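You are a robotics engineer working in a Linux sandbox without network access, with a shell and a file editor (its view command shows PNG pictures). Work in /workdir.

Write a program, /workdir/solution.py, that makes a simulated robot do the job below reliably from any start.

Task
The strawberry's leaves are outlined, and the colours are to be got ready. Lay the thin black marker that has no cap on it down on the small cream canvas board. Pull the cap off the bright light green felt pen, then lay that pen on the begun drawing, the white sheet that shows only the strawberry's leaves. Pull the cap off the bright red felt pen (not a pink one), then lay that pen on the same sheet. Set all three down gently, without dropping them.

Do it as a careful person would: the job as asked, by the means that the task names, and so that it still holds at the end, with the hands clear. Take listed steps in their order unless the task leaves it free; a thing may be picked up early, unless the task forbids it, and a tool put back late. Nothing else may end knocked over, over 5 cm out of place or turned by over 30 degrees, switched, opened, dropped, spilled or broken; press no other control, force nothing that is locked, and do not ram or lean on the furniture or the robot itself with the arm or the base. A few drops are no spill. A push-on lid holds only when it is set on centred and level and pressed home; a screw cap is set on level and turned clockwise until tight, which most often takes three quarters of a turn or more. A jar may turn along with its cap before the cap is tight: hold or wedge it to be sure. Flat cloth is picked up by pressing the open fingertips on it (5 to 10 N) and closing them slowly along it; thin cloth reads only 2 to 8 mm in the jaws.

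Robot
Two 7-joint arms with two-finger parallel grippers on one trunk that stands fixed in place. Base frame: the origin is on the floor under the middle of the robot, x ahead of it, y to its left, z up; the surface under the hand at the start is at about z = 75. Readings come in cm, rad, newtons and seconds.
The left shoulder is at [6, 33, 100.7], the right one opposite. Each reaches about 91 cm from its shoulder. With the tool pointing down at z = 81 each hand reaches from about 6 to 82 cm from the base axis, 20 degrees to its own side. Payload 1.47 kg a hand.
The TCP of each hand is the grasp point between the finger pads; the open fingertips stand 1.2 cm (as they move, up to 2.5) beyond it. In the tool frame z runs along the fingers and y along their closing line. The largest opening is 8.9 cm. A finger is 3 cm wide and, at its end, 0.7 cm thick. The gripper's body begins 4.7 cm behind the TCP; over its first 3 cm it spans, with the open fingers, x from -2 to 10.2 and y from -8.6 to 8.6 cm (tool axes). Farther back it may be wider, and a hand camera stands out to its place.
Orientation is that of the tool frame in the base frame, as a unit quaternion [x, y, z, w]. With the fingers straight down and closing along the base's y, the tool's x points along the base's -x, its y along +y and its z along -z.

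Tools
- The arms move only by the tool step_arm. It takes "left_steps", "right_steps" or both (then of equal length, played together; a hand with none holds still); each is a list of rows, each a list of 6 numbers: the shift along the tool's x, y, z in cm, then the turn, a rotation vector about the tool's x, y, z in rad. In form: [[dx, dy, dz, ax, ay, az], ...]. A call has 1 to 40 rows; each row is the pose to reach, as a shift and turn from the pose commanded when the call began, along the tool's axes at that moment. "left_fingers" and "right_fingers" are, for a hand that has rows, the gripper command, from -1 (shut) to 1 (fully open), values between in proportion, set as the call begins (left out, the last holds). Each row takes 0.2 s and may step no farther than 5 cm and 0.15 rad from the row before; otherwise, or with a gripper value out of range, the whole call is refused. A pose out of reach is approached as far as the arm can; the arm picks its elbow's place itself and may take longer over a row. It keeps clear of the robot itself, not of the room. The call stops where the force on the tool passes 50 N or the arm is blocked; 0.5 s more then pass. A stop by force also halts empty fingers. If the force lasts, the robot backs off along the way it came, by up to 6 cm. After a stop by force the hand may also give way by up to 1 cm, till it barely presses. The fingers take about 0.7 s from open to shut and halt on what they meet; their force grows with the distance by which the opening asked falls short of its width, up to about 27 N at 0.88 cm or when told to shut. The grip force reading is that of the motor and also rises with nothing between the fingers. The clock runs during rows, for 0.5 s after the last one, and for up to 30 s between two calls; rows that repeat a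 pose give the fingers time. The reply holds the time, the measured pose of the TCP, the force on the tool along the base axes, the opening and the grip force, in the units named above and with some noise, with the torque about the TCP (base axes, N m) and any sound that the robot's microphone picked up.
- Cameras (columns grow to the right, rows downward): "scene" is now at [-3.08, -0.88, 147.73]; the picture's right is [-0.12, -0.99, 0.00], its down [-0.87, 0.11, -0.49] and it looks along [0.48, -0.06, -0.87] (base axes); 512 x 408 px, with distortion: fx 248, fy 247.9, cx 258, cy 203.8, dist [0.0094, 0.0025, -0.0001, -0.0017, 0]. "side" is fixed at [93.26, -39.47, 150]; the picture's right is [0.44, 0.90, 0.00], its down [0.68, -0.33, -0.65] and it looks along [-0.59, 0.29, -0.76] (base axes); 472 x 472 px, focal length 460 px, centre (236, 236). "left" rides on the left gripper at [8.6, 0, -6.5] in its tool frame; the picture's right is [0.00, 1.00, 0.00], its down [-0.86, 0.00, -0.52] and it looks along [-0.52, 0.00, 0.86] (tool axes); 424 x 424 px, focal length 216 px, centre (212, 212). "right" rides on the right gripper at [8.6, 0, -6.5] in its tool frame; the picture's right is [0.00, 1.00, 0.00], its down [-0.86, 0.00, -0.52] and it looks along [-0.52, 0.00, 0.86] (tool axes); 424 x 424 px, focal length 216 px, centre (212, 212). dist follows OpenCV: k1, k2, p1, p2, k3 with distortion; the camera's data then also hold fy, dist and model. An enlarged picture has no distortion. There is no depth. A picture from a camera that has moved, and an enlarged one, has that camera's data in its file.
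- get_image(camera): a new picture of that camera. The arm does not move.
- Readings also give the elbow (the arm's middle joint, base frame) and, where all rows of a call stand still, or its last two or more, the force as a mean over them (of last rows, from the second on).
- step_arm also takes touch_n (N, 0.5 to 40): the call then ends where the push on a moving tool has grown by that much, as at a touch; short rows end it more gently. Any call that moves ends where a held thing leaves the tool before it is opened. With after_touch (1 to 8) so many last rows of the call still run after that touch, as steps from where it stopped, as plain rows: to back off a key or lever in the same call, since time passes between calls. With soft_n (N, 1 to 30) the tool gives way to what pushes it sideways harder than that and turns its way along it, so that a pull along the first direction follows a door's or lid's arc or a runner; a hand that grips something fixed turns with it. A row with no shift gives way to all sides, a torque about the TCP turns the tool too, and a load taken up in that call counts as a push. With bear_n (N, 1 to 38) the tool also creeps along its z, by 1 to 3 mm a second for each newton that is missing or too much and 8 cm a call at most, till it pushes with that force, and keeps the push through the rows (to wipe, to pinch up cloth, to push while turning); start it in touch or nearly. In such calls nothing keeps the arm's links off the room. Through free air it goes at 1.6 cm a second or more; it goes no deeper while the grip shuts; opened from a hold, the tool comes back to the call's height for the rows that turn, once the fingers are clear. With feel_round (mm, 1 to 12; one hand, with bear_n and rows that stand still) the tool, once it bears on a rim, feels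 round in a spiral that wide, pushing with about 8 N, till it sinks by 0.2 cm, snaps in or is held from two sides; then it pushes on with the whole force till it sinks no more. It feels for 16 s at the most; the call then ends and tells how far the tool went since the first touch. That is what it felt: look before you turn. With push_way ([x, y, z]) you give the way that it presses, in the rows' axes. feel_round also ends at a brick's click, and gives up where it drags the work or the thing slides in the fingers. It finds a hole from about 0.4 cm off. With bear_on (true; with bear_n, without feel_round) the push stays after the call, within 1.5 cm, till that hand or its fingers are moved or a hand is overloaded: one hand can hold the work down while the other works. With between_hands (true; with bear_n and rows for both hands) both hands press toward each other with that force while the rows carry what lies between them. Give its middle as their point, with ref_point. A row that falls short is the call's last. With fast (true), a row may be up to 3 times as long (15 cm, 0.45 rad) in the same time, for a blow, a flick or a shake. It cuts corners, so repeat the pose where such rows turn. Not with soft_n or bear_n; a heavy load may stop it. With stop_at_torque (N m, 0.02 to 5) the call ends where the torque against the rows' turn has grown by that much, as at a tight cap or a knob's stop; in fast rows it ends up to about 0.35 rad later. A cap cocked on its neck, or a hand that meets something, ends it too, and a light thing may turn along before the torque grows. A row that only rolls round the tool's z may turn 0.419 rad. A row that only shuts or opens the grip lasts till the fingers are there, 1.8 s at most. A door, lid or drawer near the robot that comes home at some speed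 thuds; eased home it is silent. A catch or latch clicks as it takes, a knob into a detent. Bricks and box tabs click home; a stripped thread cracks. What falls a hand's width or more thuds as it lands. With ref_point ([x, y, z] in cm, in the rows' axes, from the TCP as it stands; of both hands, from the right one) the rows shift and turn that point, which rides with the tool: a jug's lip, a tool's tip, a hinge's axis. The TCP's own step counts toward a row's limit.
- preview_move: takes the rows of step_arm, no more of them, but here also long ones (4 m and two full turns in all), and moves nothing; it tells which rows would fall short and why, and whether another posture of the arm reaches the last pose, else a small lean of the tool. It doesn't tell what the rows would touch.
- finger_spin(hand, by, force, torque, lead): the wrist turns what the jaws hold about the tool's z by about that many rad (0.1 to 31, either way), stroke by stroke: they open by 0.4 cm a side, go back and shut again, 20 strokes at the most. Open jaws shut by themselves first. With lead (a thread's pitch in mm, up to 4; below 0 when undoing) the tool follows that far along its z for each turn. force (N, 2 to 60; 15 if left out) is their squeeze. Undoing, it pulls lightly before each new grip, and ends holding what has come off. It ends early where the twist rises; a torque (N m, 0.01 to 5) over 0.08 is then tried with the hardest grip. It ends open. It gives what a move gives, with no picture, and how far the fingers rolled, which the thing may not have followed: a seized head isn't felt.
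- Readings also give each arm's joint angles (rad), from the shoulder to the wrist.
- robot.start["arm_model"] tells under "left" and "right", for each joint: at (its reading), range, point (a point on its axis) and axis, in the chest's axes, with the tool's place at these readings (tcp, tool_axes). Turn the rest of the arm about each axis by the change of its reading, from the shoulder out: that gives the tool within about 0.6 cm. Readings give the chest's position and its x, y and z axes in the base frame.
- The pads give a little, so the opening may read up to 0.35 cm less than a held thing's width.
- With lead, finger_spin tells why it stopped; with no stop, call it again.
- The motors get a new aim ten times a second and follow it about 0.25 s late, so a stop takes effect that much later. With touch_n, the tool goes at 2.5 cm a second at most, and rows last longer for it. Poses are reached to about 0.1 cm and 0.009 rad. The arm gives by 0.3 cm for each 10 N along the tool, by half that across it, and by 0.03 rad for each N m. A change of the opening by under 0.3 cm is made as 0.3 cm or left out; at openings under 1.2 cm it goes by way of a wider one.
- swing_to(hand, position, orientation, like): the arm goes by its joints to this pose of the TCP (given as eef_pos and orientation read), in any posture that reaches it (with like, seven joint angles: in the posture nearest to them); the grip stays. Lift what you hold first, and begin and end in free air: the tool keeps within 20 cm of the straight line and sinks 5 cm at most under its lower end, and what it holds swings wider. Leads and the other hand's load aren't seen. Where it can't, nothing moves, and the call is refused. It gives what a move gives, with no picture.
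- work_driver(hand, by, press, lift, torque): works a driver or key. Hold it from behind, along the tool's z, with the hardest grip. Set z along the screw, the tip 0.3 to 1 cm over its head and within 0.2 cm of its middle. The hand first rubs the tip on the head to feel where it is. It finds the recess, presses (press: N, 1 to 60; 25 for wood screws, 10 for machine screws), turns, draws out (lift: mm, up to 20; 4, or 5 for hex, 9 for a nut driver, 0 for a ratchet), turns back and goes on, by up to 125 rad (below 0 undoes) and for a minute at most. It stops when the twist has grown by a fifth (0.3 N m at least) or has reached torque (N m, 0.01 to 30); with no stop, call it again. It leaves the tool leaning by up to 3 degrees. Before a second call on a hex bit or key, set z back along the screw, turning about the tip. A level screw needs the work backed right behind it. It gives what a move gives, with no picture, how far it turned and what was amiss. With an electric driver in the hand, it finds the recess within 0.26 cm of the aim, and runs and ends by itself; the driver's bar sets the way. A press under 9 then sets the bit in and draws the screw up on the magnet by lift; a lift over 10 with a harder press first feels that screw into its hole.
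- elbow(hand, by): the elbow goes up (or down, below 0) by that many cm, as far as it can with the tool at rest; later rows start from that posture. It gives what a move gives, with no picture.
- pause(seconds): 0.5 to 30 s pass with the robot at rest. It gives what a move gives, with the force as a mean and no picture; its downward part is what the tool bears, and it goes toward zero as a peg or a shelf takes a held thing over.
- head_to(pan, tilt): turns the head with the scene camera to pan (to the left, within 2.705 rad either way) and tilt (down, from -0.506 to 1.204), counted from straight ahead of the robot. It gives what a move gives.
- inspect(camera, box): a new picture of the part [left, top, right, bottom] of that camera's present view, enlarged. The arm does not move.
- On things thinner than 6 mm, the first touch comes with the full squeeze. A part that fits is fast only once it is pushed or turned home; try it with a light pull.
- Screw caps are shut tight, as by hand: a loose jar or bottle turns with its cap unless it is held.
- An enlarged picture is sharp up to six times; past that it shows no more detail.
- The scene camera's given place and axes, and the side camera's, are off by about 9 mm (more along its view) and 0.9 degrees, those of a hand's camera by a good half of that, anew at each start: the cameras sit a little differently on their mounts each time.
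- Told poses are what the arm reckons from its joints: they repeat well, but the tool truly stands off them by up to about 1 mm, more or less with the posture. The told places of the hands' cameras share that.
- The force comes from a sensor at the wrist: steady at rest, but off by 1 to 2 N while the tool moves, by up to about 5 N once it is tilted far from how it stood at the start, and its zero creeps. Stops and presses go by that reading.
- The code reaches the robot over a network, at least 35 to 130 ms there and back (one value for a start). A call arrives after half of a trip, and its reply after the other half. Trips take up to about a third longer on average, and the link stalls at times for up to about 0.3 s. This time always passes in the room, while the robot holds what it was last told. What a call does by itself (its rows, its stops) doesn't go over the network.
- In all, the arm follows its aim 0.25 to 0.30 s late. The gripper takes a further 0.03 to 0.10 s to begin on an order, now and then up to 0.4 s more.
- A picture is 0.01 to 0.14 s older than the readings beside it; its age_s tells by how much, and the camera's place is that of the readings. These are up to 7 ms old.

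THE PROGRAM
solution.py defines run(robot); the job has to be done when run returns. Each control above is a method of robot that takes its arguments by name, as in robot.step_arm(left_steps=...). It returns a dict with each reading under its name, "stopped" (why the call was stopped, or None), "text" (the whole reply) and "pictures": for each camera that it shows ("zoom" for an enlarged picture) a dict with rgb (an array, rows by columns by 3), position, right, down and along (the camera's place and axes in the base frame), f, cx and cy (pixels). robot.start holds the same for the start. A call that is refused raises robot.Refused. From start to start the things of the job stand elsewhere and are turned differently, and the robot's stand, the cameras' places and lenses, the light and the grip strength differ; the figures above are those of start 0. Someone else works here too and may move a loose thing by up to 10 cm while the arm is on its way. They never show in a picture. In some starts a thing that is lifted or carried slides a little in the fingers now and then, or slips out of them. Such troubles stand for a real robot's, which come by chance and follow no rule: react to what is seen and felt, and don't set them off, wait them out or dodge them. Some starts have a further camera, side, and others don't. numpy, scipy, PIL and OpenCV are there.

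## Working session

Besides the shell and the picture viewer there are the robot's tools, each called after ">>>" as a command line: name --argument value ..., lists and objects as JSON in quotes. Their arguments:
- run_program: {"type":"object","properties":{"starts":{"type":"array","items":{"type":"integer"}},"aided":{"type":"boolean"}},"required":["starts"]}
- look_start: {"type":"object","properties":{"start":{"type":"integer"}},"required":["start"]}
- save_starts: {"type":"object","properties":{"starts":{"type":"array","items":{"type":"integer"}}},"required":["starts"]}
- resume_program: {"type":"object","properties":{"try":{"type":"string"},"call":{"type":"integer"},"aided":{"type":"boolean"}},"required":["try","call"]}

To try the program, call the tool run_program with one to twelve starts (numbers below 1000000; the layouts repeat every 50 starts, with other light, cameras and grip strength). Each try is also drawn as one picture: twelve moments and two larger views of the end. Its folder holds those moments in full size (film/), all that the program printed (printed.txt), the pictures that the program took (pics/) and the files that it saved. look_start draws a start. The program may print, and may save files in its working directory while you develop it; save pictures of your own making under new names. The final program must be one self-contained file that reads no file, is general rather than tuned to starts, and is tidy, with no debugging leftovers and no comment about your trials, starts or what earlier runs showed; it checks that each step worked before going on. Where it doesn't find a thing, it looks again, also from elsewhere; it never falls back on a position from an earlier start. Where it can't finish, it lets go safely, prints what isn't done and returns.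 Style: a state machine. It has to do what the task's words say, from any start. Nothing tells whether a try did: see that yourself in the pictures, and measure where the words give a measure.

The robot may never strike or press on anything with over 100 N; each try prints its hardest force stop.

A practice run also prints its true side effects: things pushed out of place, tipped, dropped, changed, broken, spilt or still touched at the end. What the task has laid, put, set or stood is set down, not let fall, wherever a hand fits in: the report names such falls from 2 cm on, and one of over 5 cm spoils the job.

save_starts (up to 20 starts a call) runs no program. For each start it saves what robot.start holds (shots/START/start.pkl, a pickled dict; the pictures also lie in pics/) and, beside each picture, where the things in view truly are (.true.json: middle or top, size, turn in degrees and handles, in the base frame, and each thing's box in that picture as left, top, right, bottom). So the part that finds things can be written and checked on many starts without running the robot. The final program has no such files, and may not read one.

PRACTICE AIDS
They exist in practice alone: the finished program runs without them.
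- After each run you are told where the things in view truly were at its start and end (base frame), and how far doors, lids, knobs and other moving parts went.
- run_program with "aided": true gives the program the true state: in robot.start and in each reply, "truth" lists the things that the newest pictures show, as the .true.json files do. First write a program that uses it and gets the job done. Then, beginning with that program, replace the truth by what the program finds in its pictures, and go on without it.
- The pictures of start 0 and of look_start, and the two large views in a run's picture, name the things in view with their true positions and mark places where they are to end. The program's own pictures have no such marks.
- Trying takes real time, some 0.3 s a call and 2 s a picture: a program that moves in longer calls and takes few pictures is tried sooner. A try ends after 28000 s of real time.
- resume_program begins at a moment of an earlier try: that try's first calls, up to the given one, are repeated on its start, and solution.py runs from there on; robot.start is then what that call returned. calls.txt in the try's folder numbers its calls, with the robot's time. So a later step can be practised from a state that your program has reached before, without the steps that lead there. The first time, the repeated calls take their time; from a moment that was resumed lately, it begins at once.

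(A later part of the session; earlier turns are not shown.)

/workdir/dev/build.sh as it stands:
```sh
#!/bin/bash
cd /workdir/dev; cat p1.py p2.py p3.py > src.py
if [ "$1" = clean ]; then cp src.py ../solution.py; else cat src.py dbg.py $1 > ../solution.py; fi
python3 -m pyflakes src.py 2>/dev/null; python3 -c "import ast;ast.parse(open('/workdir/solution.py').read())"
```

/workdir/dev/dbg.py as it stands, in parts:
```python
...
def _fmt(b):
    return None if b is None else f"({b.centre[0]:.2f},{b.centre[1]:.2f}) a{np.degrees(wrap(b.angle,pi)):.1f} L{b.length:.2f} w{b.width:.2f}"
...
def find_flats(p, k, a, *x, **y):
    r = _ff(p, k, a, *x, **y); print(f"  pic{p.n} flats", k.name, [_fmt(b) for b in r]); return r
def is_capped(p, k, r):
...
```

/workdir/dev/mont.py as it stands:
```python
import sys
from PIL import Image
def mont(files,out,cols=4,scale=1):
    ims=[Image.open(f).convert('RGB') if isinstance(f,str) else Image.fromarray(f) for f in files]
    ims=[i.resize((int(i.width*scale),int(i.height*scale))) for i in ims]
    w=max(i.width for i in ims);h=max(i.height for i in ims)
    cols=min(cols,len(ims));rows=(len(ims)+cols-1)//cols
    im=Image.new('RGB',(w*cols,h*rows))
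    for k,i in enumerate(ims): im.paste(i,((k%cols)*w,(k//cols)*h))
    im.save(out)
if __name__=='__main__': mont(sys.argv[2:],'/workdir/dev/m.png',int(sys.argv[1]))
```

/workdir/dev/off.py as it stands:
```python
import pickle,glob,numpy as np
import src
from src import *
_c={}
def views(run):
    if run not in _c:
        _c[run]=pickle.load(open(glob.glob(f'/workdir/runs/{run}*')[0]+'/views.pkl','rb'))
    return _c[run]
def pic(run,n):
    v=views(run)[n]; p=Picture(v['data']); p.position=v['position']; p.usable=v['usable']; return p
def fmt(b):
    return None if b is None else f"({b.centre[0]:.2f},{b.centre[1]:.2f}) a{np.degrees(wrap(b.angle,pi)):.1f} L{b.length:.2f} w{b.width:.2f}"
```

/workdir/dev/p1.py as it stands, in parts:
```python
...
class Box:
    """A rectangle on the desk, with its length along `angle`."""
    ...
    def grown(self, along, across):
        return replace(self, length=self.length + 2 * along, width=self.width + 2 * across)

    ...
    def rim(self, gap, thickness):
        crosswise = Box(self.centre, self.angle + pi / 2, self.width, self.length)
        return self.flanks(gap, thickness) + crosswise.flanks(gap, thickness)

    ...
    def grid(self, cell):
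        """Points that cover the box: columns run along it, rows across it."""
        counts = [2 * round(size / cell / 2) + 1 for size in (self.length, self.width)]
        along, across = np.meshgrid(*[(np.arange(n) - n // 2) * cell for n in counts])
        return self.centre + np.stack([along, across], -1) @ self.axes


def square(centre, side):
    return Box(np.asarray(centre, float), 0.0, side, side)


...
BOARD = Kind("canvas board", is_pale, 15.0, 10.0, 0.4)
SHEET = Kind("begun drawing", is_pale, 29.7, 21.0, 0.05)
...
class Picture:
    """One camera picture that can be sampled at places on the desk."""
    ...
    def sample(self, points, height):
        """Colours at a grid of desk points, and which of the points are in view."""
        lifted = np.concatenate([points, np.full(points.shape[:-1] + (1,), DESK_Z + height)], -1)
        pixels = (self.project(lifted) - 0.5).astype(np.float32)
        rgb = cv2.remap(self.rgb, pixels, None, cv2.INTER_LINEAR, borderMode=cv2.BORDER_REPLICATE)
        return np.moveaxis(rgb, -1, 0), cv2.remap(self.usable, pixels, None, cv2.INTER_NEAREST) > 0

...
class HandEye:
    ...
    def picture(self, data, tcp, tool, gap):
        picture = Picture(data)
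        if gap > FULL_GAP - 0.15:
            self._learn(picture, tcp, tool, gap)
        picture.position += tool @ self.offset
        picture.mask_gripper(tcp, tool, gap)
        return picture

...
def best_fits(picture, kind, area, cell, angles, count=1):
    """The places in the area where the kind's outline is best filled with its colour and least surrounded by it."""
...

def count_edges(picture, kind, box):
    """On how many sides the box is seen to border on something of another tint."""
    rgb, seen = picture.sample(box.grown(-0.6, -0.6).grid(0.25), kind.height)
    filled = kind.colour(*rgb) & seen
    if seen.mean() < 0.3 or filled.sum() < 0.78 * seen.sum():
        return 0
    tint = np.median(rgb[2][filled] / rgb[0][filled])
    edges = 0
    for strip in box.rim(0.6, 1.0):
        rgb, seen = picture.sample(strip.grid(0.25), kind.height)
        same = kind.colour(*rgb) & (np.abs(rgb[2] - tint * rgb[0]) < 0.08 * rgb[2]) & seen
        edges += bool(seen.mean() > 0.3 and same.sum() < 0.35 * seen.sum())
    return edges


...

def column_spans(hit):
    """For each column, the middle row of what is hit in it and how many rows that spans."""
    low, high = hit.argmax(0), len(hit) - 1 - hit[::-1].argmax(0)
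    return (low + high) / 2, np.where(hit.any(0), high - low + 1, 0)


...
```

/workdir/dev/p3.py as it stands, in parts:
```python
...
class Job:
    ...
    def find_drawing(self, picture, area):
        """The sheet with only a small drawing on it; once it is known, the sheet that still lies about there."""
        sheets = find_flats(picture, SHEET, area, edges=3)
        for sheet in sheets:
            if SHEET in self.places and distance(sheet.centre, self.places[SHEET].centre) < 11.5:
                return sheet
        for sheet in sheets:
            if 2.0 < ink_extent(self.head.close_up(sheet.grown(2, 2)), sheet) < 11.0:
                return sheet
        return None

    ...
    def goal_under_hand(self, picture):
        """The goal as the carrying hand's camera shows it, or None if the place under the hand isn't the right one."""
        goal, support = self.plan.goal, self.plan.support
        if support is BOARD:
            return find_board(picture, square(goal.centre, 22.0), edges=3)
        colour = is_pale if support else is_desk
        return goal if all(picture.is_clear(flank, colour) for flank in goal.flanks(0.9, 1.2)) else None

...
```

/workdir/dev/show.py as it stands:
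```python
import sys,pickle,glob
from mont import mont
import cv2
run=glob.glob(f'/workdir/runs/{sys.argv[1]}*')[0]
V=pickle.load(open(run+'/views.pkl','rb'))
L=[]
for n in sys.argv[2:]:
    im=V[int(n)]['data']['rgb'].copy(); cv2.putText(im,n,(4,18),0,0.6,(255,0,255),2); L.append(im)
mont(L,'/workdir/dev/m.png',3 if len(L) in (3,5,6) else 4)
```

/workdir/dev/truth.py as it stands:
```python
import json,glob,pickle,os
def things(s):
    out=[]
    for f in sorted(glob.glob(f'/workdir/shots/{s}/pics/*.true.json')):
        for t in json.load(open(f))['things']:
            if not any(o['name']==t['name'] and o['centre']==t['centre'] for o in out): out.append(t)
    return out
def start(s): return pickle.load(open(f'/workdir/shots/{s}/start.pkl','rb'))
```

```bash
cd /workdir/dev; python3 - <<'EOF'
s=open('p1.py').read()
a=s.index('def count_edges'); b=s.index('def column_spans')
s=s[:a]+'''def seen_sides(picture, kind, box):
    """For each side in view, whether the box borders there on another tint; none if it lacks the kind's colour."""
    rgb, seen = picture.sample(box.grown(-0.6, -0.6).grid(0.25), kind.height)
    filled = kind.colour(*rgb) & seen
    if seen.mean() < 0.3 or filled.sum() < 0.78 * seen.sum():
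        return []
    tint = np.median(rgb[2][filled] / rgb[0][filled])
    sides = []
    for strip in box.rim(0.6, 1.0):
        rgb, seen = picture.sample(strip.grid(0.25), kind.height)
        same = kind.colour(*rgb) & (np.abs(rgb[2] - tint * rgb[0]) < 0.08 * rgb[2]) & seen
        if seen.mean() > 0.3:
            sides.append(bool(same.sum() < 0.35 * seen.sum()))
    return sides


def find_flats(picture, kind, area):
    """Boards or sheets of the kind's size that show three edges or more, best first, each with its seen sides."""
    found = []
    for rough in best_fits(picture, kind, area, 0.5, np.radians(np.arange(0, 180, 4)), count=4):
        angles = rough.angle + np.radians(np.arange(-4, 4.1, 1))
        found += [(box, seen_sides(picture, kind, box))
                  for box in best_fits(picture, kind, square(rough.centre, 2.0), 0.15, angles)]
    return [(box, sides) for box, sides in found if sum(sides) >= 3]


def find_board(picture, area, least_sides=4):
    return next((box for box, sides in find_flats(picture, BOARD, area) if all(sides) and len(sides) >= least_sides),
                None)


'''+s[b:]
open('p1.py','w').write(s)
s=open('p3.py').read()
s=s.replace("square(goal.centre, 22.0), edges=3)","square(goal.centre, 22.0), least_sides=3)")
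s=s.replace("sheets = find_flats(picture, SHEET, area, edges=3)","sheets = [sheet for sheet, _ in find_flats(picture, SHEET, area)]")
open('p3.py','w').write(s)
s=open('dbg.py').read()
s=s.replace("[_fmt(b) for b in r]","[(_fmt(b)[:21], s) for b, s in r]")
open('dbg.py','w').write(s)
EOF
./build.sh
```

```text
(no output)
```

>>> run_program --starts '[2,1]'

```text
start 2: the program ran to its end; ended at 520 s after 321 calls; force stops 0; side effects: none; picture: runs/007_start2/film.png
truly, at the start (base frame, cm): fine marker middle [65.4, -17.6, 75.5], turned 142.0 degrees; canvas board middle [37.0, 19.1, 75.2], turned 107.0 degrees; lime felt pen middle [36.0, -12.0, 75.6], turned -90.0 degrees; begun strawberry drawing middle [62.1, -12.6, 75.0], its own corners [[52.0, 2.5, 75.0], [51.2, -27.2, 75.0], [72.2, -27.7, 75.0], [73.0, 2.0, 75.0]], 100% lying open; felt pen middle [36.0, -22.0, 75.6], turned -90.0 degrees; felt pen cap middle [30.3, -22.0, 75.6], turned -90.0 degrees; lime felt pen cap middle [30.3, -12.0, 75.6], turned -90.0 degrees; felt pen cap middle [56.8, 4.7, 75.6], turned -3.0 degrees; felt pen middle [57.1, 10.5, 75.6], turned -3.0 degrees; forest felt pen cap middle [60.8, 4.6, 75.6], turned -4.0 degrees; sky felt pen cap middle [62.2, 4.8, 75.6], turned -4.0 degrees; forest felt pen middle [61.2, 10.3, 75.6], turned -4.0 degrees; navy felt pen cap middle [63.5, 4.7, 75.6], turned 86.0 degrees; sky felt pen middle [62.6, 10.5, 75.6], turned -4.0 degrees; navy felt pen middle [64.0, 10.5, 75.6], turned 86.0 degrees; felt pen cap middle [65.1, 4.7, 75.6], turned -4.0 degrees
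truly, at the end (base frame, cm): fine marker middle [36.9, 19.3, 75.9], turned -162.0 degrees; canvas board middle [37.0, 19.1, 75.2], turned 107.0 degrees; lime felt pen middle [36.4, -12.1, 75.6], turned -90.0 degrees; begun strawberry drawing middle [62.1, -12.6, 75.0], its own corners [[52.0, 2.5, 75.0], [51.2, -27.2, 75.0], [72.2, -27.7, 75.0], [73.0, 2.0, 75.0]], 100% lying open; felt pen middle [37.3, -1.9, 75.7], turned -90.0 degrees; strawberry colouring page middle [58.5, -52.5, 75.0], its own corners [[47.5, -38.0, 75.0], [48.5, -67.7, 75.0], [69.5, -67.0, 75.0], [68.5, -37.3, 75.0]], 100% lying open; pencil sketch of cherries middle [58.5, 48.5, 75.0], its own corners [[47.5, 55.1, 75.0], [48.5, 40.4, 75.0], [69.5, 41.8, 75.0], [68.5, 56.6, 75.0]], 100% lying open; ruler middle [64.0, 63.5, 75.1], turned -2.0 degrees; dot-to-dot sheet middle [58.0, 30.0, 75.0], its own corners [[47.9, 37.9, 75.0], [47.1, 23.2, 75.0], [68.1, 22.0, 75.0], [68.9, 36.8, 75.0]], 100% lying open; paint dish middle [66.5, -80.0, 77.3], turned -90.0 degrees
s at the shoulder); short by 0.3 cm and 0.105 rad; another posture of the arm reaches the 
== approach red pen
   496.3 step_ r n18 (36.99,-6.26) h8.80 y-1 l0 gap 8.89 F[-0.6, -0.2, -0.6] q[-1.0, 0.3, 1.7, 2.4, -0.4, 0.8, 1.0] 
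  pic72 rod red pen (36.98,-6.05) a0.3 L14.50 w1.30
  capped True
== pick_up red pen
   497.9 step_ r n1 (36.97,-6.23) h8.80 y-1 l0 gap 3.65 F[-0.6, -0.2, -0.5] q[-1.0, 0.3, 1.7, 2.4, -0.4, 0.8, 1.0] 
   499.4 step_ r n4 (36.96,-6.05) h1.97 y0 l0 gap 3.65 F[-0.5, 0.1, -0.3] q[-0.5, 0.3, 1.2, 2.4, -0.5, 0.6, 1.1] 
   502.5 step_ r n12 (37.06,-6.08) h0.31 y0 l-0 gap 3.65 F[-0.4, -0.1, 0.0] q[-0.4, 0.4, 1.1, 2.4, -0.6, 0.6, 1.2] 
   503.8 step_ r n1 (37.06,-6.09) h0.30 y0 l-0 gap 1.29 F[-0.5, -0.1, 0.2] q[-0.4, 0.4, 1.1, 2.4, -0.6, 0.6, 1.2] 
   505.0 step_ r n3 (37.03,-6.09) h2.93 y0 l-0 gap 1.29 F[-0.6, 0.2, -0.5] q[-0.5, 0.3, 1.2, 2.4, -0.5, 0.7, 1.1] 
== carry red pen
   506.1 step_ r n2 (37.10,-2.09) h2.97 y0 l0 gap 1.29 F[-0.6, 0.1, -1.2] q[-0.3, 0.4, 1.1, 2.3, -0.5, 0.7, 1.2] 
== set_down red pen
   507.4 step_ r n2 (36.90,-1.92) h2.37 y0 l0 gap 1.29 F[-0.3, 0.1, -0.4] q[-0.3, 0.4, 1.1, 2.3, -0.6, 0.7, 1.2] 
   510.7 step_ r n13 (36.97,-2.00) h0.50 y0 l0 gap 1.29 F[-0.7, 0.1, -0.3] q[-0.2, 0.4, 1.0, 2.3, -0.6, 0.7, 1.2] 
   511.8 step_ r n1 (36.99,-2.01) h0.40 y0 l0 gap 2.55 F[-0.5, -0.2, 0.0] q[-0.2, 0.4, 1.0, 2.3, -0.6, 0.7, 1.2] 
   513.3 step_ r n4 (37.04,-2.05) h9.01 y0 l-0 gap 2.58 F[-0.3, 0.0, -0.2] q[-0.6, 0.2, 1.4, 2.3, -0.3, 0.8, 1.0] 
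== survey red pen
   514.5 step_ r n1 (37.05,-2.02) h9.05 y0 l0 gap 8.89 F[-0.6, 0.2, -0.5] q[-0.6, 0.2, 1.4, 2.3, -0.3, 0.8, 1.0] 
   519.2 step_ r n20 (32.12,-59.17) h17.17 y-45 l-0 gap 8.89 F[-0.7, -0.1, -0.4] q[-2.6, 0.9, 2.0, 2.4, -0.8, 1.3, 0.6] 
  pic74 flats canvas board [('(37.18,18.53) a-74.0 ', [True, True, True])]
  pic75 flats canvas board [('(37.18,18.53) a-74.0 ', [True, True, True, True]), ('(51.33,29.30) a86.0 L', [True, True, True])]
  pic74 rod black marker (37.31,18.68) a-73.1 L11.97 w1.20
  pic74 flats begun drawing [('(61.03,-12.74) a88.0 ', [True, True, True, True])]
  pic74 rod green pen (35.92,-12.03) a-0.7 L14.36 w1.45
  pic74 rod red pen (36.95,-1.96) a-0.5 L14.15 w1.35
== recover red pen
Not done: the cap is still on the green pen.
Not done: the green pen is not seen to lie on the begun drawing.
Not done: the cap is still on the red pen.
Not done: the red pen is not seen to lie on the begun drawing.
head [2.08 1.04] eye [[0.27, 0.11, 0.33], [0.4, 0.18, 0.54]]

start 1: the program ran to its end; ended at 752 s after 480 calls; force stops 0; side effects: none; picture: runs/007_start1/film.png
truly, at the start (base frame, cm): fine marker middle [65.4, -12.6, 75.5], turned 142.0 degrees; canvas board middle [35.9, 31.4, 75.2], turned -82.0 degrees; lime felt pen middle [36.0, -7.0, 75.6], turned -90.0 degrees; begun strawberry drawing middle [62.1, -7.6, 75.0], its own corners [[52.0, 7.5, 75.0], [51.2, -22.2, 75.0], [72.2, -22.7, 75.0], [73.0, 7.0, 75.0]], 100% lying open; felt pen middle [36.0, -17.0, 75.6], turned -90.0 degrees; felt pen middle [57.1, 15.5, 75.6], turned -3.0 degrees; felt pen cap middle [56.8, 9.7, 75.6], turned -3.0 degrees; felt pen cap middle [30.3, -17.0, 75.6], turned -90.0 degrees; forest felt pen middle [61.2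, 15.3, 75.6], turned -4.0 degrees; forest felt pen cap middle [60.8, 9.6, 75.6], turned -4.0 degrees; sky felt pen middle [62.6, 15.5, 75.6], turned -4.0 degrees; strawberry colouring page middle [58.5, -47.5, 75.0], its own corners [[47.5, -33.0, 75.0], [48.5, -62.7, 75.0], [69.5, -62.0, 75.0], [68.5, -32.3, 75.0]], 100% lying open; fine marker cap middle [70.8, -29.2, 75.7], turned 70.0 degrees; sky felt pen cap middle [62.2, 9.8, 75.6], turned -4.0 degrees; navy felt pen middle [64.0, 15.5, 75.6], turned 86.0 degrees; navy felt pen cap middle [63.5, 9.7, 75.6], turned 86.0 degrees
truly, at the end (base frame, cm): fine marker middle [36.0, 31.5, 75.9], turned -172.0 degrees; canvas board middle [35.9, 31.4, 75.2], turned -82.0 degrees; lime felt pen middle [37.6, -6.1, 75.6], turned -90.0 degrees; begun strawberry drawing middle [62.1, -7.6, 75.0], its own corners [[52.0, 7.5, 75.0], [51.2, -22.2, 75.0], [72.2, -22.7, 75.0], [73.0, 7.0, 75.0]], 100% lying open; felt pen middle [37.5, -18.0, 75.6], turned -90.0 degrees; pencil sketch of cherries middle [58.5, 53.5, 75.0], its own corners [[47.5, 60.1, 75.0], [48.6, 45.4, 75.0], [69.5, 46.8, 75.0], [68.5, 61.6, 75.0]], 100% lying open; strawberry colouring page middle [58.5, -47.5, 75.0], its own corners [[47.5, -33.0, 75.0], [48.5, -62.7, 75.0], [69.5, -62.0, 75.0], [68.5, -32.3, 75.0]], 100% lying open; ruler middle [64.0, 68.5, 75.1], turned -2.0 degrees; dot-to-dot sheet middle [58.0, 35.0, 75.0], its own corners [[47.9, 42.9, 75.0], [47.1, 28.2, 75.0], [68.1, 27.0, 75.0], [68.9, 41.8, 75.0]], 100% lying open; paint dish middle [66.5, -75.0, 77.3], turned -90.0 degrees
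truly, parts that move: ink pad lid turns from 0 (shut) to 180 (open) degrees: 180 at the start, 180 to 180 on the way, 180 at the end
5 F[-0.3, 0.3, 0.2] q[-1.4, 0.4, 2.0, 2.5, -0.5, 0.8, 0.9] 
  pic171 rod red pen (36.96,-11.97) a0.2 L14.60 w1.35
  capped True
== pick_up red pen
   730.5 step_ r n1 (37.06,-11.91) h9.16 y0 l-0 gap 3.65 F[-0.3, 0.2, 0.2] q[-1.4, 0.4, 2.0, 2.5, -0.5, 0.8, 0.9] 
   732.3 step_ r n4 (36.98,-12.01) h1.96 y0 l-0 gap 3.65 F[-0.5, 0.3, 0.3] q[-0.8, 0.2, 1.4, 2.6, -0.3, 0.5, 0.8] 
   735.5 step_ r n12 (36.92,-11.96) h0.13 y0 l-0 gap 3.65 F[-0.1, 0.2, 0.0] q[-0.6, 0.2, 1.2, 2.6, -0.4, 0.5, 0.9] 
   736.5 step_ r n1 (36.92,-11.95) h0.13 y0 l-0 gap 1.27 F[-0.2, 0.3, 0.4] q[-0.6, 0.2, 1.2, 2.6, -0.5, 0.5, 0.9] 
   737.8 step_ r n3 (36.89,-11.95) h3.05 y0 l-0 gap 1.27 F[-0.5, 0.1, 0.2] q[-1.1, 0.1, 1.6, 2.6, -0.3, 0.6, 0.8] 
== carry red pen
   739.0 step_ r n3 (37.08,-17.94) h3.03 y0 l-0 gap 1.27 F[-0.5, 0.5, 0.2] q[-1.5, 0.3, 1.8, 2.7, -0.5, 0.6, 0.8] 
== set_down red pen
   740.2 step_ r n2 (37.00,-18.04) h2.09 y0 l-0 gap 1.27 F[-0.6, 0.2, 0.5] q[-1.4, 0.3, 1.8, 2.7, -0.5, 0.6, 0.8] 
   743.2 step_ r n12 (37.06,-17.96) h0.28 y0 l-0 gap 1.27 F[-0.7, 0.4, 0.2] q[-1.2, 0.2, 1.5, 2.7, -0.4, 0.5, 0.7] 
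   744.3 step_ r n1 (37.06,-17.96) h0.28 y0 l-0 gap 2.55 F[-0.6, 0.2, 0.5] q[-1.2, 0.2, 1.5, 2.7, -0.4, 0.5, 0.7] 
   745.7 step_ r n4 (36.98,-17.97) h9.09 y0 l-0 gap 2.55 F[-0.3, 0.5, -0.2] q[-1.7, 0.5, 2.1, 2.6, -0.6, 0.9, 0.9] 
== survey red pen
   746.9 step_ r n1 (36.99,-18.00) h9.03 y0 l-0 gap 8.85 F[-0.4, 0.5, 0.3] q[-1.7, 0.5, 2.1, 2.6, -0.6, 0.9, 0.9] 
   750.4 step_ r n14 (32.13,-59.13) h16.99 y-45 l-0 gap 8.85 F[-0.5, 0.5, 0.4] q[-2.6, 0.9, 2.0, 2.4, -0.8, 1.3, 0.6] 
  pic173 flats canvas board []
  pic174 flats canvas board [('(35.57,31.39) a-82.0 ', [True, True, True, True]), ('(49.77,35.45) a-68.0 ', [False, True, True, True])]
  pic173 rod black marker None
  pic175 rod black marker None
  pic173 rod black marker None
  pic176 rod black marker None
  pic177 rod black marker (20.45,-38.48) a86.3 L11.21 w0.85
  pic173 flats begun drawing [('(62.23,-7.42) a89.0 L', [True, True, True, True])]
  pic173 rod green pen (37.11,-6.06) a0.6 L14.71 w1.45
  pic173 rod red pen (37.08,-17.94) a0.6 L14.67 w1.45
== recover red pen
Not done: the black marker is not seen to lie on the canvas board.
Not done: the cap is still on the green pen.
Not done: the green pen is not seen to lie on the begun drawing.
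Not done: the cap is still on the red pen.
Not done: the red pen is not seen to lie on the begun drawing.
head [-1.93 -0.17] eye [[-0.11, 0.48, 0.86], [-0.51, 0.08, 0.48]]
```

```bash
cd /workdir/runs; grep preview 007_start2/printed.txt | cut -c1-220 | sort | uniq -c; cut -c1-170 007_start1/printed.txt | head -150 | grep -v "step_"; cd ../dev; python3 show.py 007_start1 2 173 174 175 176 177
```

```text
     16   preview left hand would fall short: row 14, 15, 16, 17, 18, 19, 20, 21, 22, 23, 24 (row 14: joint 2, 7 at its end (1 is at the shoulder); short by 0.3 cm and 0.105 rad; another posture of the arm reaches the 
== survey 
     5.2 swing l n0 (32.17,59.21) h16.99 y45 l-0 gap 8.88 F[0.3, -0.3, -0.1] q[-0.7, -0.3, -0.1, 2.4, -0.0, 1.0, 0.0] 
    10.4 swing r n0 (32.13,-59.18) h17.02 y-45 l0 gap 8.88 F[0.0, 0.2, 0.1] q[-2.5, 0.9, 2.0, 2.4, -0.8, 1.4, 0.7] 
  pic3 flats canvas board []
  pic4 flats canvas board [('(37.55,31.53) a-81.0 ', [True, True, True, True]), ('(53.89,35.59) a87.0 L', [False, True, True, True]), ('(54.34,53.42) a-86.0 ', [False, Tr
  pic3 rod black marker (67.35,-12.52) a52.0 L11.93 w1.25
== make_plan black marker
== approach black marker
  pic5 rod black marker (65.36,-12.81) a52.2 L11.90 w1.00
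== survey black marker
  pic6 flats canvas board []
  pic7 flats canvas board [('(35.56,31.33) a-81.0 ', [True, True, True, True]), ('(51.65,35.26) a-88.0 ', [False, True, True, True]), ('(23.57,45.49) a44.0 L', [True, Tru
  pic6 rod black marker (65.38,-12.81) a52.0 L11.98 w1.25
== make_plan black marker
== approach black marker
  pic8 rod black marker (65.34,-12.87) a52.1 L11.85 w0.95
== pick_up black marker
== carry black marker
  pic9 flats canvas board [('(36.07,31.23) a-82.0 ', [True, True, True])]
== set_down black marker
== survey black marker
  pic10 flats canvas board []
  pic11 flats canvas board [('(35.43,31.16) a-82.0 ', [True, True, True, True]), ('(49.62,35.43) a84.0 L', [False, True, True, True])]
  pic10 rod black marker None
  pic12 rod black marker None
  pic10 rod black marker None
  pic13 rod black marker None
  pic14 rod black marker None
  pic15 rod black marker None
  pic16 rod black marker None
  pic17 rod black marker None
  pic18 rod black marker None
  pic19 rod black marker None
  pic20 rod black marker None
  pic21 rod black marker (35.98,31.23) a-79.7 L12.05 w1.25
  pic10 flats begun drawing [('(62.22,-7.62) a89.0 L', [True, True, True, True])]
  pic22 ink 8.2
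  pic10 rod green pen (35.49,-7.17) a0.4 L14.73 w1.40
== make_plan green pen
  preview left hand would fall short: row 14, 15, 16, 17, 18, 19, 20, 21, 22, 23, 24 (row 14: joint 2, 7 at its end (1 is at the shoulder); short by 0.3 cm and 0.105 rad;
== approach green pen
  pic23 rod green pen (35.57,-6.91) a0.2 L14.65 w1.35
  capped True
== pick_up green pen
== carry green pen
== set_down green pen
== survey green pen
  pic25 flats canvas board []
  pic26 flats canvas board [('(35.55,31.53) a-81.0 ', [True, True, True, True])]
  pic25 rod black marker None
  pic27 rod black marker None
  pic25 rod black marker None
  pic28 rod black marker None
  pic29 rod black marker (20.47,-38.48) a87.4 L11.30 w0.85
== make_plan black marker
== approach black marker
  pic30 rod black marker None
APPROACH: the left hand did not get to [ 20. -38.]
== recover black marker
== survey black marker
  pic31 flats canvas board []
  pic32 flats canvas board [('(35.55,31.53) a-82.0 ', [True, True, True, True]), ('(49.61,35.63) a84.0 L', [False, True, True, True])]
  pic31 rod black marker None
  pic33 rod black marker None
  pic31 rod black marker None
  pic34 rod black marker None
  pic35 rod black marker (20.47,-38.38) a87.3 L10.96 w0.85
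== make_plan black marker
== approach black marker
  pic36 rod black marker None
APPROACH: the left hand did not get to [ 20. -38.]
== recover black marker
== survey black marker
  pic37 flats canvas board []
  pic38 flats canvas board [('(35.55,31.53) a-82.0 ', [True, True, True, True]), ('(49.61,35.63) a84.0 L', [False, True, True, True])]
  pic37 rod black marker None
  pic39 rod black marker None
  pic37 rod black marker None
  pic40 rod black marker None
  pic41 rod black marker (20.41,-38.50) a86.0 L11.11 w0.85
== make_plan black marker
== approach black marker
  pic42 rod black marker None
APPROACH: the left hand did not get to [ 20. -39.]
== recover black marker
== survey black marker
  pic43 flats canvas board []
  pic44 flats canvas board [('(35.55,31.53) a-82.0 ', [True, True, True, True]), ('(49.61,35.63) a84.0 L', [False, True, True, True])]
  pic43 rod black marker None
  pic45 rod black marker None
  pic43 rod black marker None
  pic46 rod black marker None
  pic47 rod black marker (20.43,-38.35) a86.5 L11.11 w0.85
```

View /workdir/dev/m.png

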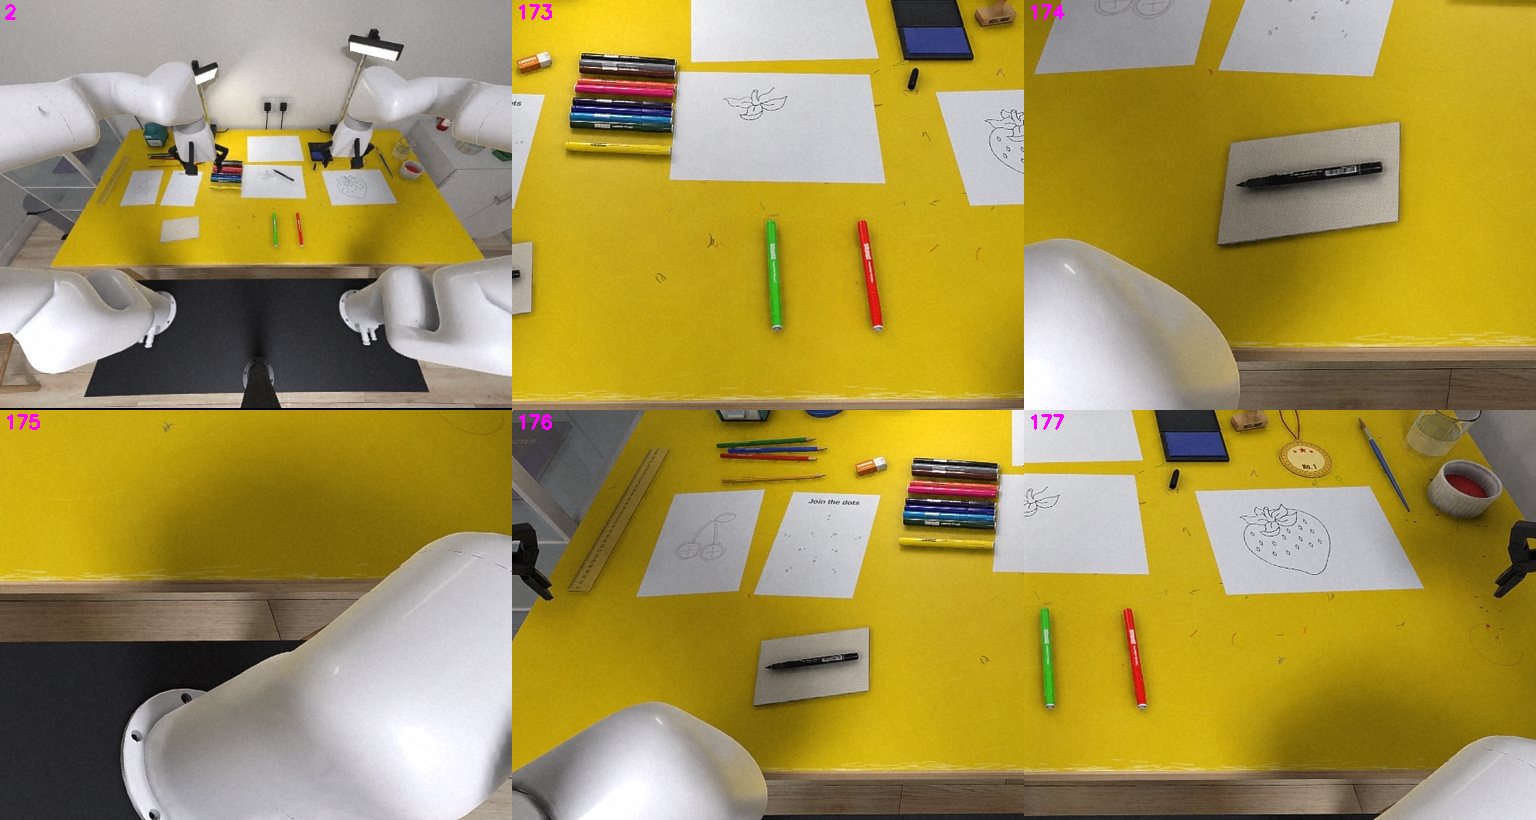

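```bash
cd /workdir/dev; cat > t2.py <<'EOF'
from off import *
from truth import *
print([j['range'] for j in start(0)['arm_model']['left']] if isinstance(start(0)['arm_model']['left'],list) else start(0)['arm_model']['left']['range'])
def prof(run,n,c,a):
    p=pic(run,n); rgb,seen=p.sample(Box(np.array(c),np.radians(a),9,3).grid(0.1),0.5)
    print(run,n,np.round(np.median(rgb.max(0),1),2).tolist())
prof('007_start1',174,(35.6,31.4),-81); prof('007_start1',176,(35.6,31.4),-81);prof('007_start1',177,(20.45,-38.48),86.3)
prof('007_start1',3,(67.35,-12.52),52);prof('007_start1',5,(65.36,-12.81),52);prof('007_start1',21,(35.98,31.23),-80)
prof('007_start2',74,(37.31,18.68),-73);prof('005',3,(62.18,-19.17),52);prof('005',4,(65.36,-17.83),52);prof('005',7,(39.69,-1.29),90)
# darkest level of marker in start pictures
for cam in ('scene','right','left'):
    o=[]
    for s in range(30):
        P=Picture(start(s)['pictures'][cam]); c=[t for t in things(s) if t['name']=='fine marker'][0]['centre']
        rgb,seen=P.sample(square(c[:2],10).grid(0.1),0.5)
        if seen.mean()>0.8: o.append(round(float(np.percentile(rgb.max(0)[seen],3)),2))
    print(cam,o)
EOF
python3 t2.py
```

```text
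[[-3.05433, 3.05433], [-2.02458, 2.05949], [-3.05433, 3.05433], [-0.05236, 3.15905], [-3.05433, 3.05433], [-1.65806, 3.10669], [-3.05433, 3.05433]]
007_start1 174 [0.6899999976158142, 0.6800000071525574, 0.6600000262260437, 0.6299999952316284, 0.6000000238418579, 0.5600000023841858, 0.5199999809265137, 0.47999998927116394, 0.4300000071525574, 0.38999998569488525, 0.3400000035762787, 0.3199999928474426, 0.28999999165534973, 0.27000001072883606, 0.1899999976158142, 0.10000000149011612, 0.07999999821186066, 0.07999999821186066, 0.09000000357627869, 0.11999999731779099, 0.17000000178813934, 0.1599999964237213, 0.20999999344348907, 0.25, 0.1899999976158142, 0.33000001311302185, 0.5400000214576721, 0.6100000143051147, 0.6200000047683716, 0.6299999952316284, 0.6700000166893005]
007_start1 176 [0.6700000166893005, 0.6499999761581421, 0.6299999952316284, 0.6000000238418579, 0.5699999928474426, 0.5400000214576721, 0.5, 0.4699999988079071, 0.4300000071525574, 0.4099999964237213, 0.38999998569488525, 0.3700000047683716, 0.3499999940395355, 0.2800000011920929, 0.1899999976158142, 0.11999999731779099, 0.07999999821186066, 0.07000000029802322, 0.10000000149011612, 0.14000000059604645, 0.1599999964237213, 0.1899999976158142, 0.20000000298023224, 0.23000000417232513, 0.25999999046325684, 0.38999998569488525, 0.5400000214576721, 0.6499999761581421, 0.6700000166893005, 0.6700000166893005, 0.6700000166893005]
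007_start1 177 [0.6299999952316284, 0.6299999952316284, 0.6299999952316284, 0.6299999952316284, 0.6299999952316284, 0.6200000047683716, 0.6000000238418579, 0.550000011920929, 0.5199999809265137, 0.5, 0.47999998927116394, 0.46000000834465027, 0.46000000834465027, 0.44999998807907104, 0.4399999976158142, 0.4300000071525574, 0.4300000071525574, 0.4399999976158142, 0.5099999904632568, 0.5600000023841858, 0.6399999856948853, 0.6899999976158142, 0.7200000286102295, 0.7400000095367432, 0.6700000166893005, 0.6800000071525574, 0.6800000071525574, 0.6800000071525574, 0.6800000071525574, 0.699999988079071, 0.7099999785423279]
007_start1 3 [0.9800000190734863, 0.9700000286102295, 0.9599999785423279, 0.9599999785423279, 0.9599999785423279, 0.949999988079071, 0.9100000262260437, 0.800000011920929, 0.6200000047683716, 0.44999998807907104, 0.3400000035762787, 0.25999999046325684, 0.2199999988079071, 0.1899999976158142, 0.1599999964237213, 0.12999999523162842, 0.10999999940395355, 0.10000000149011612, 0.10999999940395355, 0.1599999964237213, 0.2800000011920929, 0.44999998807907104, 0.6100000143051147, 0.7099999785423279, 0.75, 0.7699999809265137, 0.7799999713897705, 0.8100000023841858, 0.8299999833106995, 0.8600000143051147, 0.8799999952316284]
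007_start1 5 [0.9800000190734863, 0.9700000286102295, 0.9599999785423279, 0.9399999976158142, 0.8899999856948853, 0.7900000214576721, 0.6800000071525574, 0.6299999952316284, 0.6200000047683716, 0.5899999737739563, 0.47999998927116394, 0.2199999988079071, 0.10999999940395355, 0.17000000178813934, 0.20000000298023224, 0.25, 0.4300000071525574, 0.44999998807907104, 0.33000001311302185, 0.25999999046325684, 0.5199999809265137, 0.7699999809265137, 0.8199999928474426, 0.8299999833106995, 0.8600000143051147, 0.8899999856948853, 0.9200000166893005, 0.949999988079071, 0.9599999785423279, 0.9800000190734863, 0.9800000190734863]
007_start1 21 [0.7200000286102295, 0.7099999785423279, 0.699999988079071, 0.6899999976158142, 0.6800000071525574, 0.6800000071525574, 0.6700000166893005, 0.6399999856948853, 0.5400000214576721, 0.4099999964237213, 0.4099999964237213, 0.4099999964237213, 0.3100000023841858, 0.23000000417232513, 0.1899999976158142, 0.18000000715255737, 0.15000000596046448, 0.15000000596046448, 0.1899999976158142, 0.28999999165534973, 0.4099999964237213, 0.5, 0.5400000214576721, 0.550000011920929, 0.5699999928474426, 0.5899999737739563, 0.6200000047683716, 0.6600000262260437, 0.6899999976158142, 0.7200000286102295, 0.7599999904632568]
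007_start2 74 [0.7900000214576721, 0.7699999809265137, 0.7400000095367432, 0.7099999785423279, 0.6700000166893005, 0.6399999856948853, 0.6200000047683716, 0.6000000238418579, 0.5799999833106995, 0.5, 0.3400000035762787, 0.1899999976158142, 0.11999999731779099, 0.17000000178813934, 0.30000001192092896, 0.4399999976158142, 0.41999998688697815, 0.3199999928474426, 0.30000001192092896, 0.30000001192092896, 0.33000001311302185, 0.49000000953674316, 0.699999988079071, 0.7799999713897705, 0.7900000214576721, 0.800000011920929, 0.8199999928474426, 0.8299999833106995, 0.8500000238418579, 0.8600000143051147, 0.8700000047683716]
005 3 [1.100000023841858, 1.090000033378601, 1.0800000429153442, 1.0700000524520874, 1.059999942779541, 1.059999942779541, 1.0499999523162842, 0.9700000286102295, 0.7699999809265137, 0.550000011920929, 0.41999998688697815, 0.3100000023841858, 0.25999999046325684, 0.2199999988079071, 0.20000000298023224, 0.14000000059604645, 0.11999999731779099, 0.10999999940395355, 0.10999999940395355, 0.1599999964237213, 0.28999999165534973, 0.5, 0.699999988079071, 0.800000011920929, 0.8299999833106995, 0.8500000238418579, 0.8700000047683716, 0.8999999761581421, 0.9399999976158142, 0.9800000190734863, 1.0199999809265137]
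005 4 [0.9800000190734863, 0.9700000286102295, 0.9599999785423279, 0.9399999976158142, 0.8999999761581421, 0.8399999737739563, 0.7400000095367432, 0.6800000071525574, 0.6399999856948853, 0.6200000047683716, 0.47999998927116394, 0.17000000178813934, 0.11999999731779099, 0.20000000298023224, 0.30000001192092896, 0.3700000047683716, 0.3199999928474426, 0.4000000059604645, 0.14000000059604645, 0.17000000178813934, 0.5099999904632568, 0.7699999809265137, 0.800000011920929, 0.8299999833106995, 0.8700000047683716, 0.9200000166893005, 0.949999988079071, 0.9700000286102295, 0.9900000095367432, 1.0, 1.0099999904632568]
005 7 [0.8999999761581421, 0.8899999856948853, 0.8799999952316284, 0.8700000047683716, 0.8500000238418579, 0.8299999833106995, 0.800000011920929, 0.7599999904632568, 0.6800000071525574, 0.5199999809265137, 0.3400000035762787, 0.33000001311302185, 0.27000001072883606, 0.25, 0.33000001311302185, 0.46000000834465027, 0.28999999165534973, 0.15000000596046448, 0.10999999940395355, 0.15000000596046448, 0.30000001192092896, 0.4099999964237213, 0.47999998927116394, 0.5099999904632568, 0.5299999713897705, 0.5600000023841858, 0.6000000238418579, 0.6499999761581421, 0.699999988079071, 0.7300000190734863, 0.7599999904632568]
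scene [0.35, 0.49, 0.54, 0.27, 0.39, 0.43, 0.62, 0.52, 0.45, 0.49, 0.33, 0.42, 0.5, 0.42, 0.46, 0.42, 0.56, 0.56, 0.41, 0.39, 0.25, 0.43, 0.27, 0.47, 0.45, 0.53, 0.42, 0.3, 0.48, 0.5]
right [0.36, 0.3, 0.24, 0.28, 0.21, 0.15, 0.36, 0.3, 0.26, 0.42, 0.26, 0.22, 0.15, 0.29, 0.35, 0.12, 0.36, 0.35, 0.31, 0.4, 0.38, 0.3, 0.15, 0.14, 0.34, 0.25, 0.24, 0.26, 0.35, 0.36]
left [0.1, 0.13, 0.13, 0.13, 0.12, 0.12, 0.14, 0.16, 0.12, 0.14, 0.1, 0.16, 0.11, 0.17, 0.12, 0.12, 0.17, 0.1, 0.13, 0.16, 0.1, 0.25, 0.13, 0.14, 0.11, 0.17]
```

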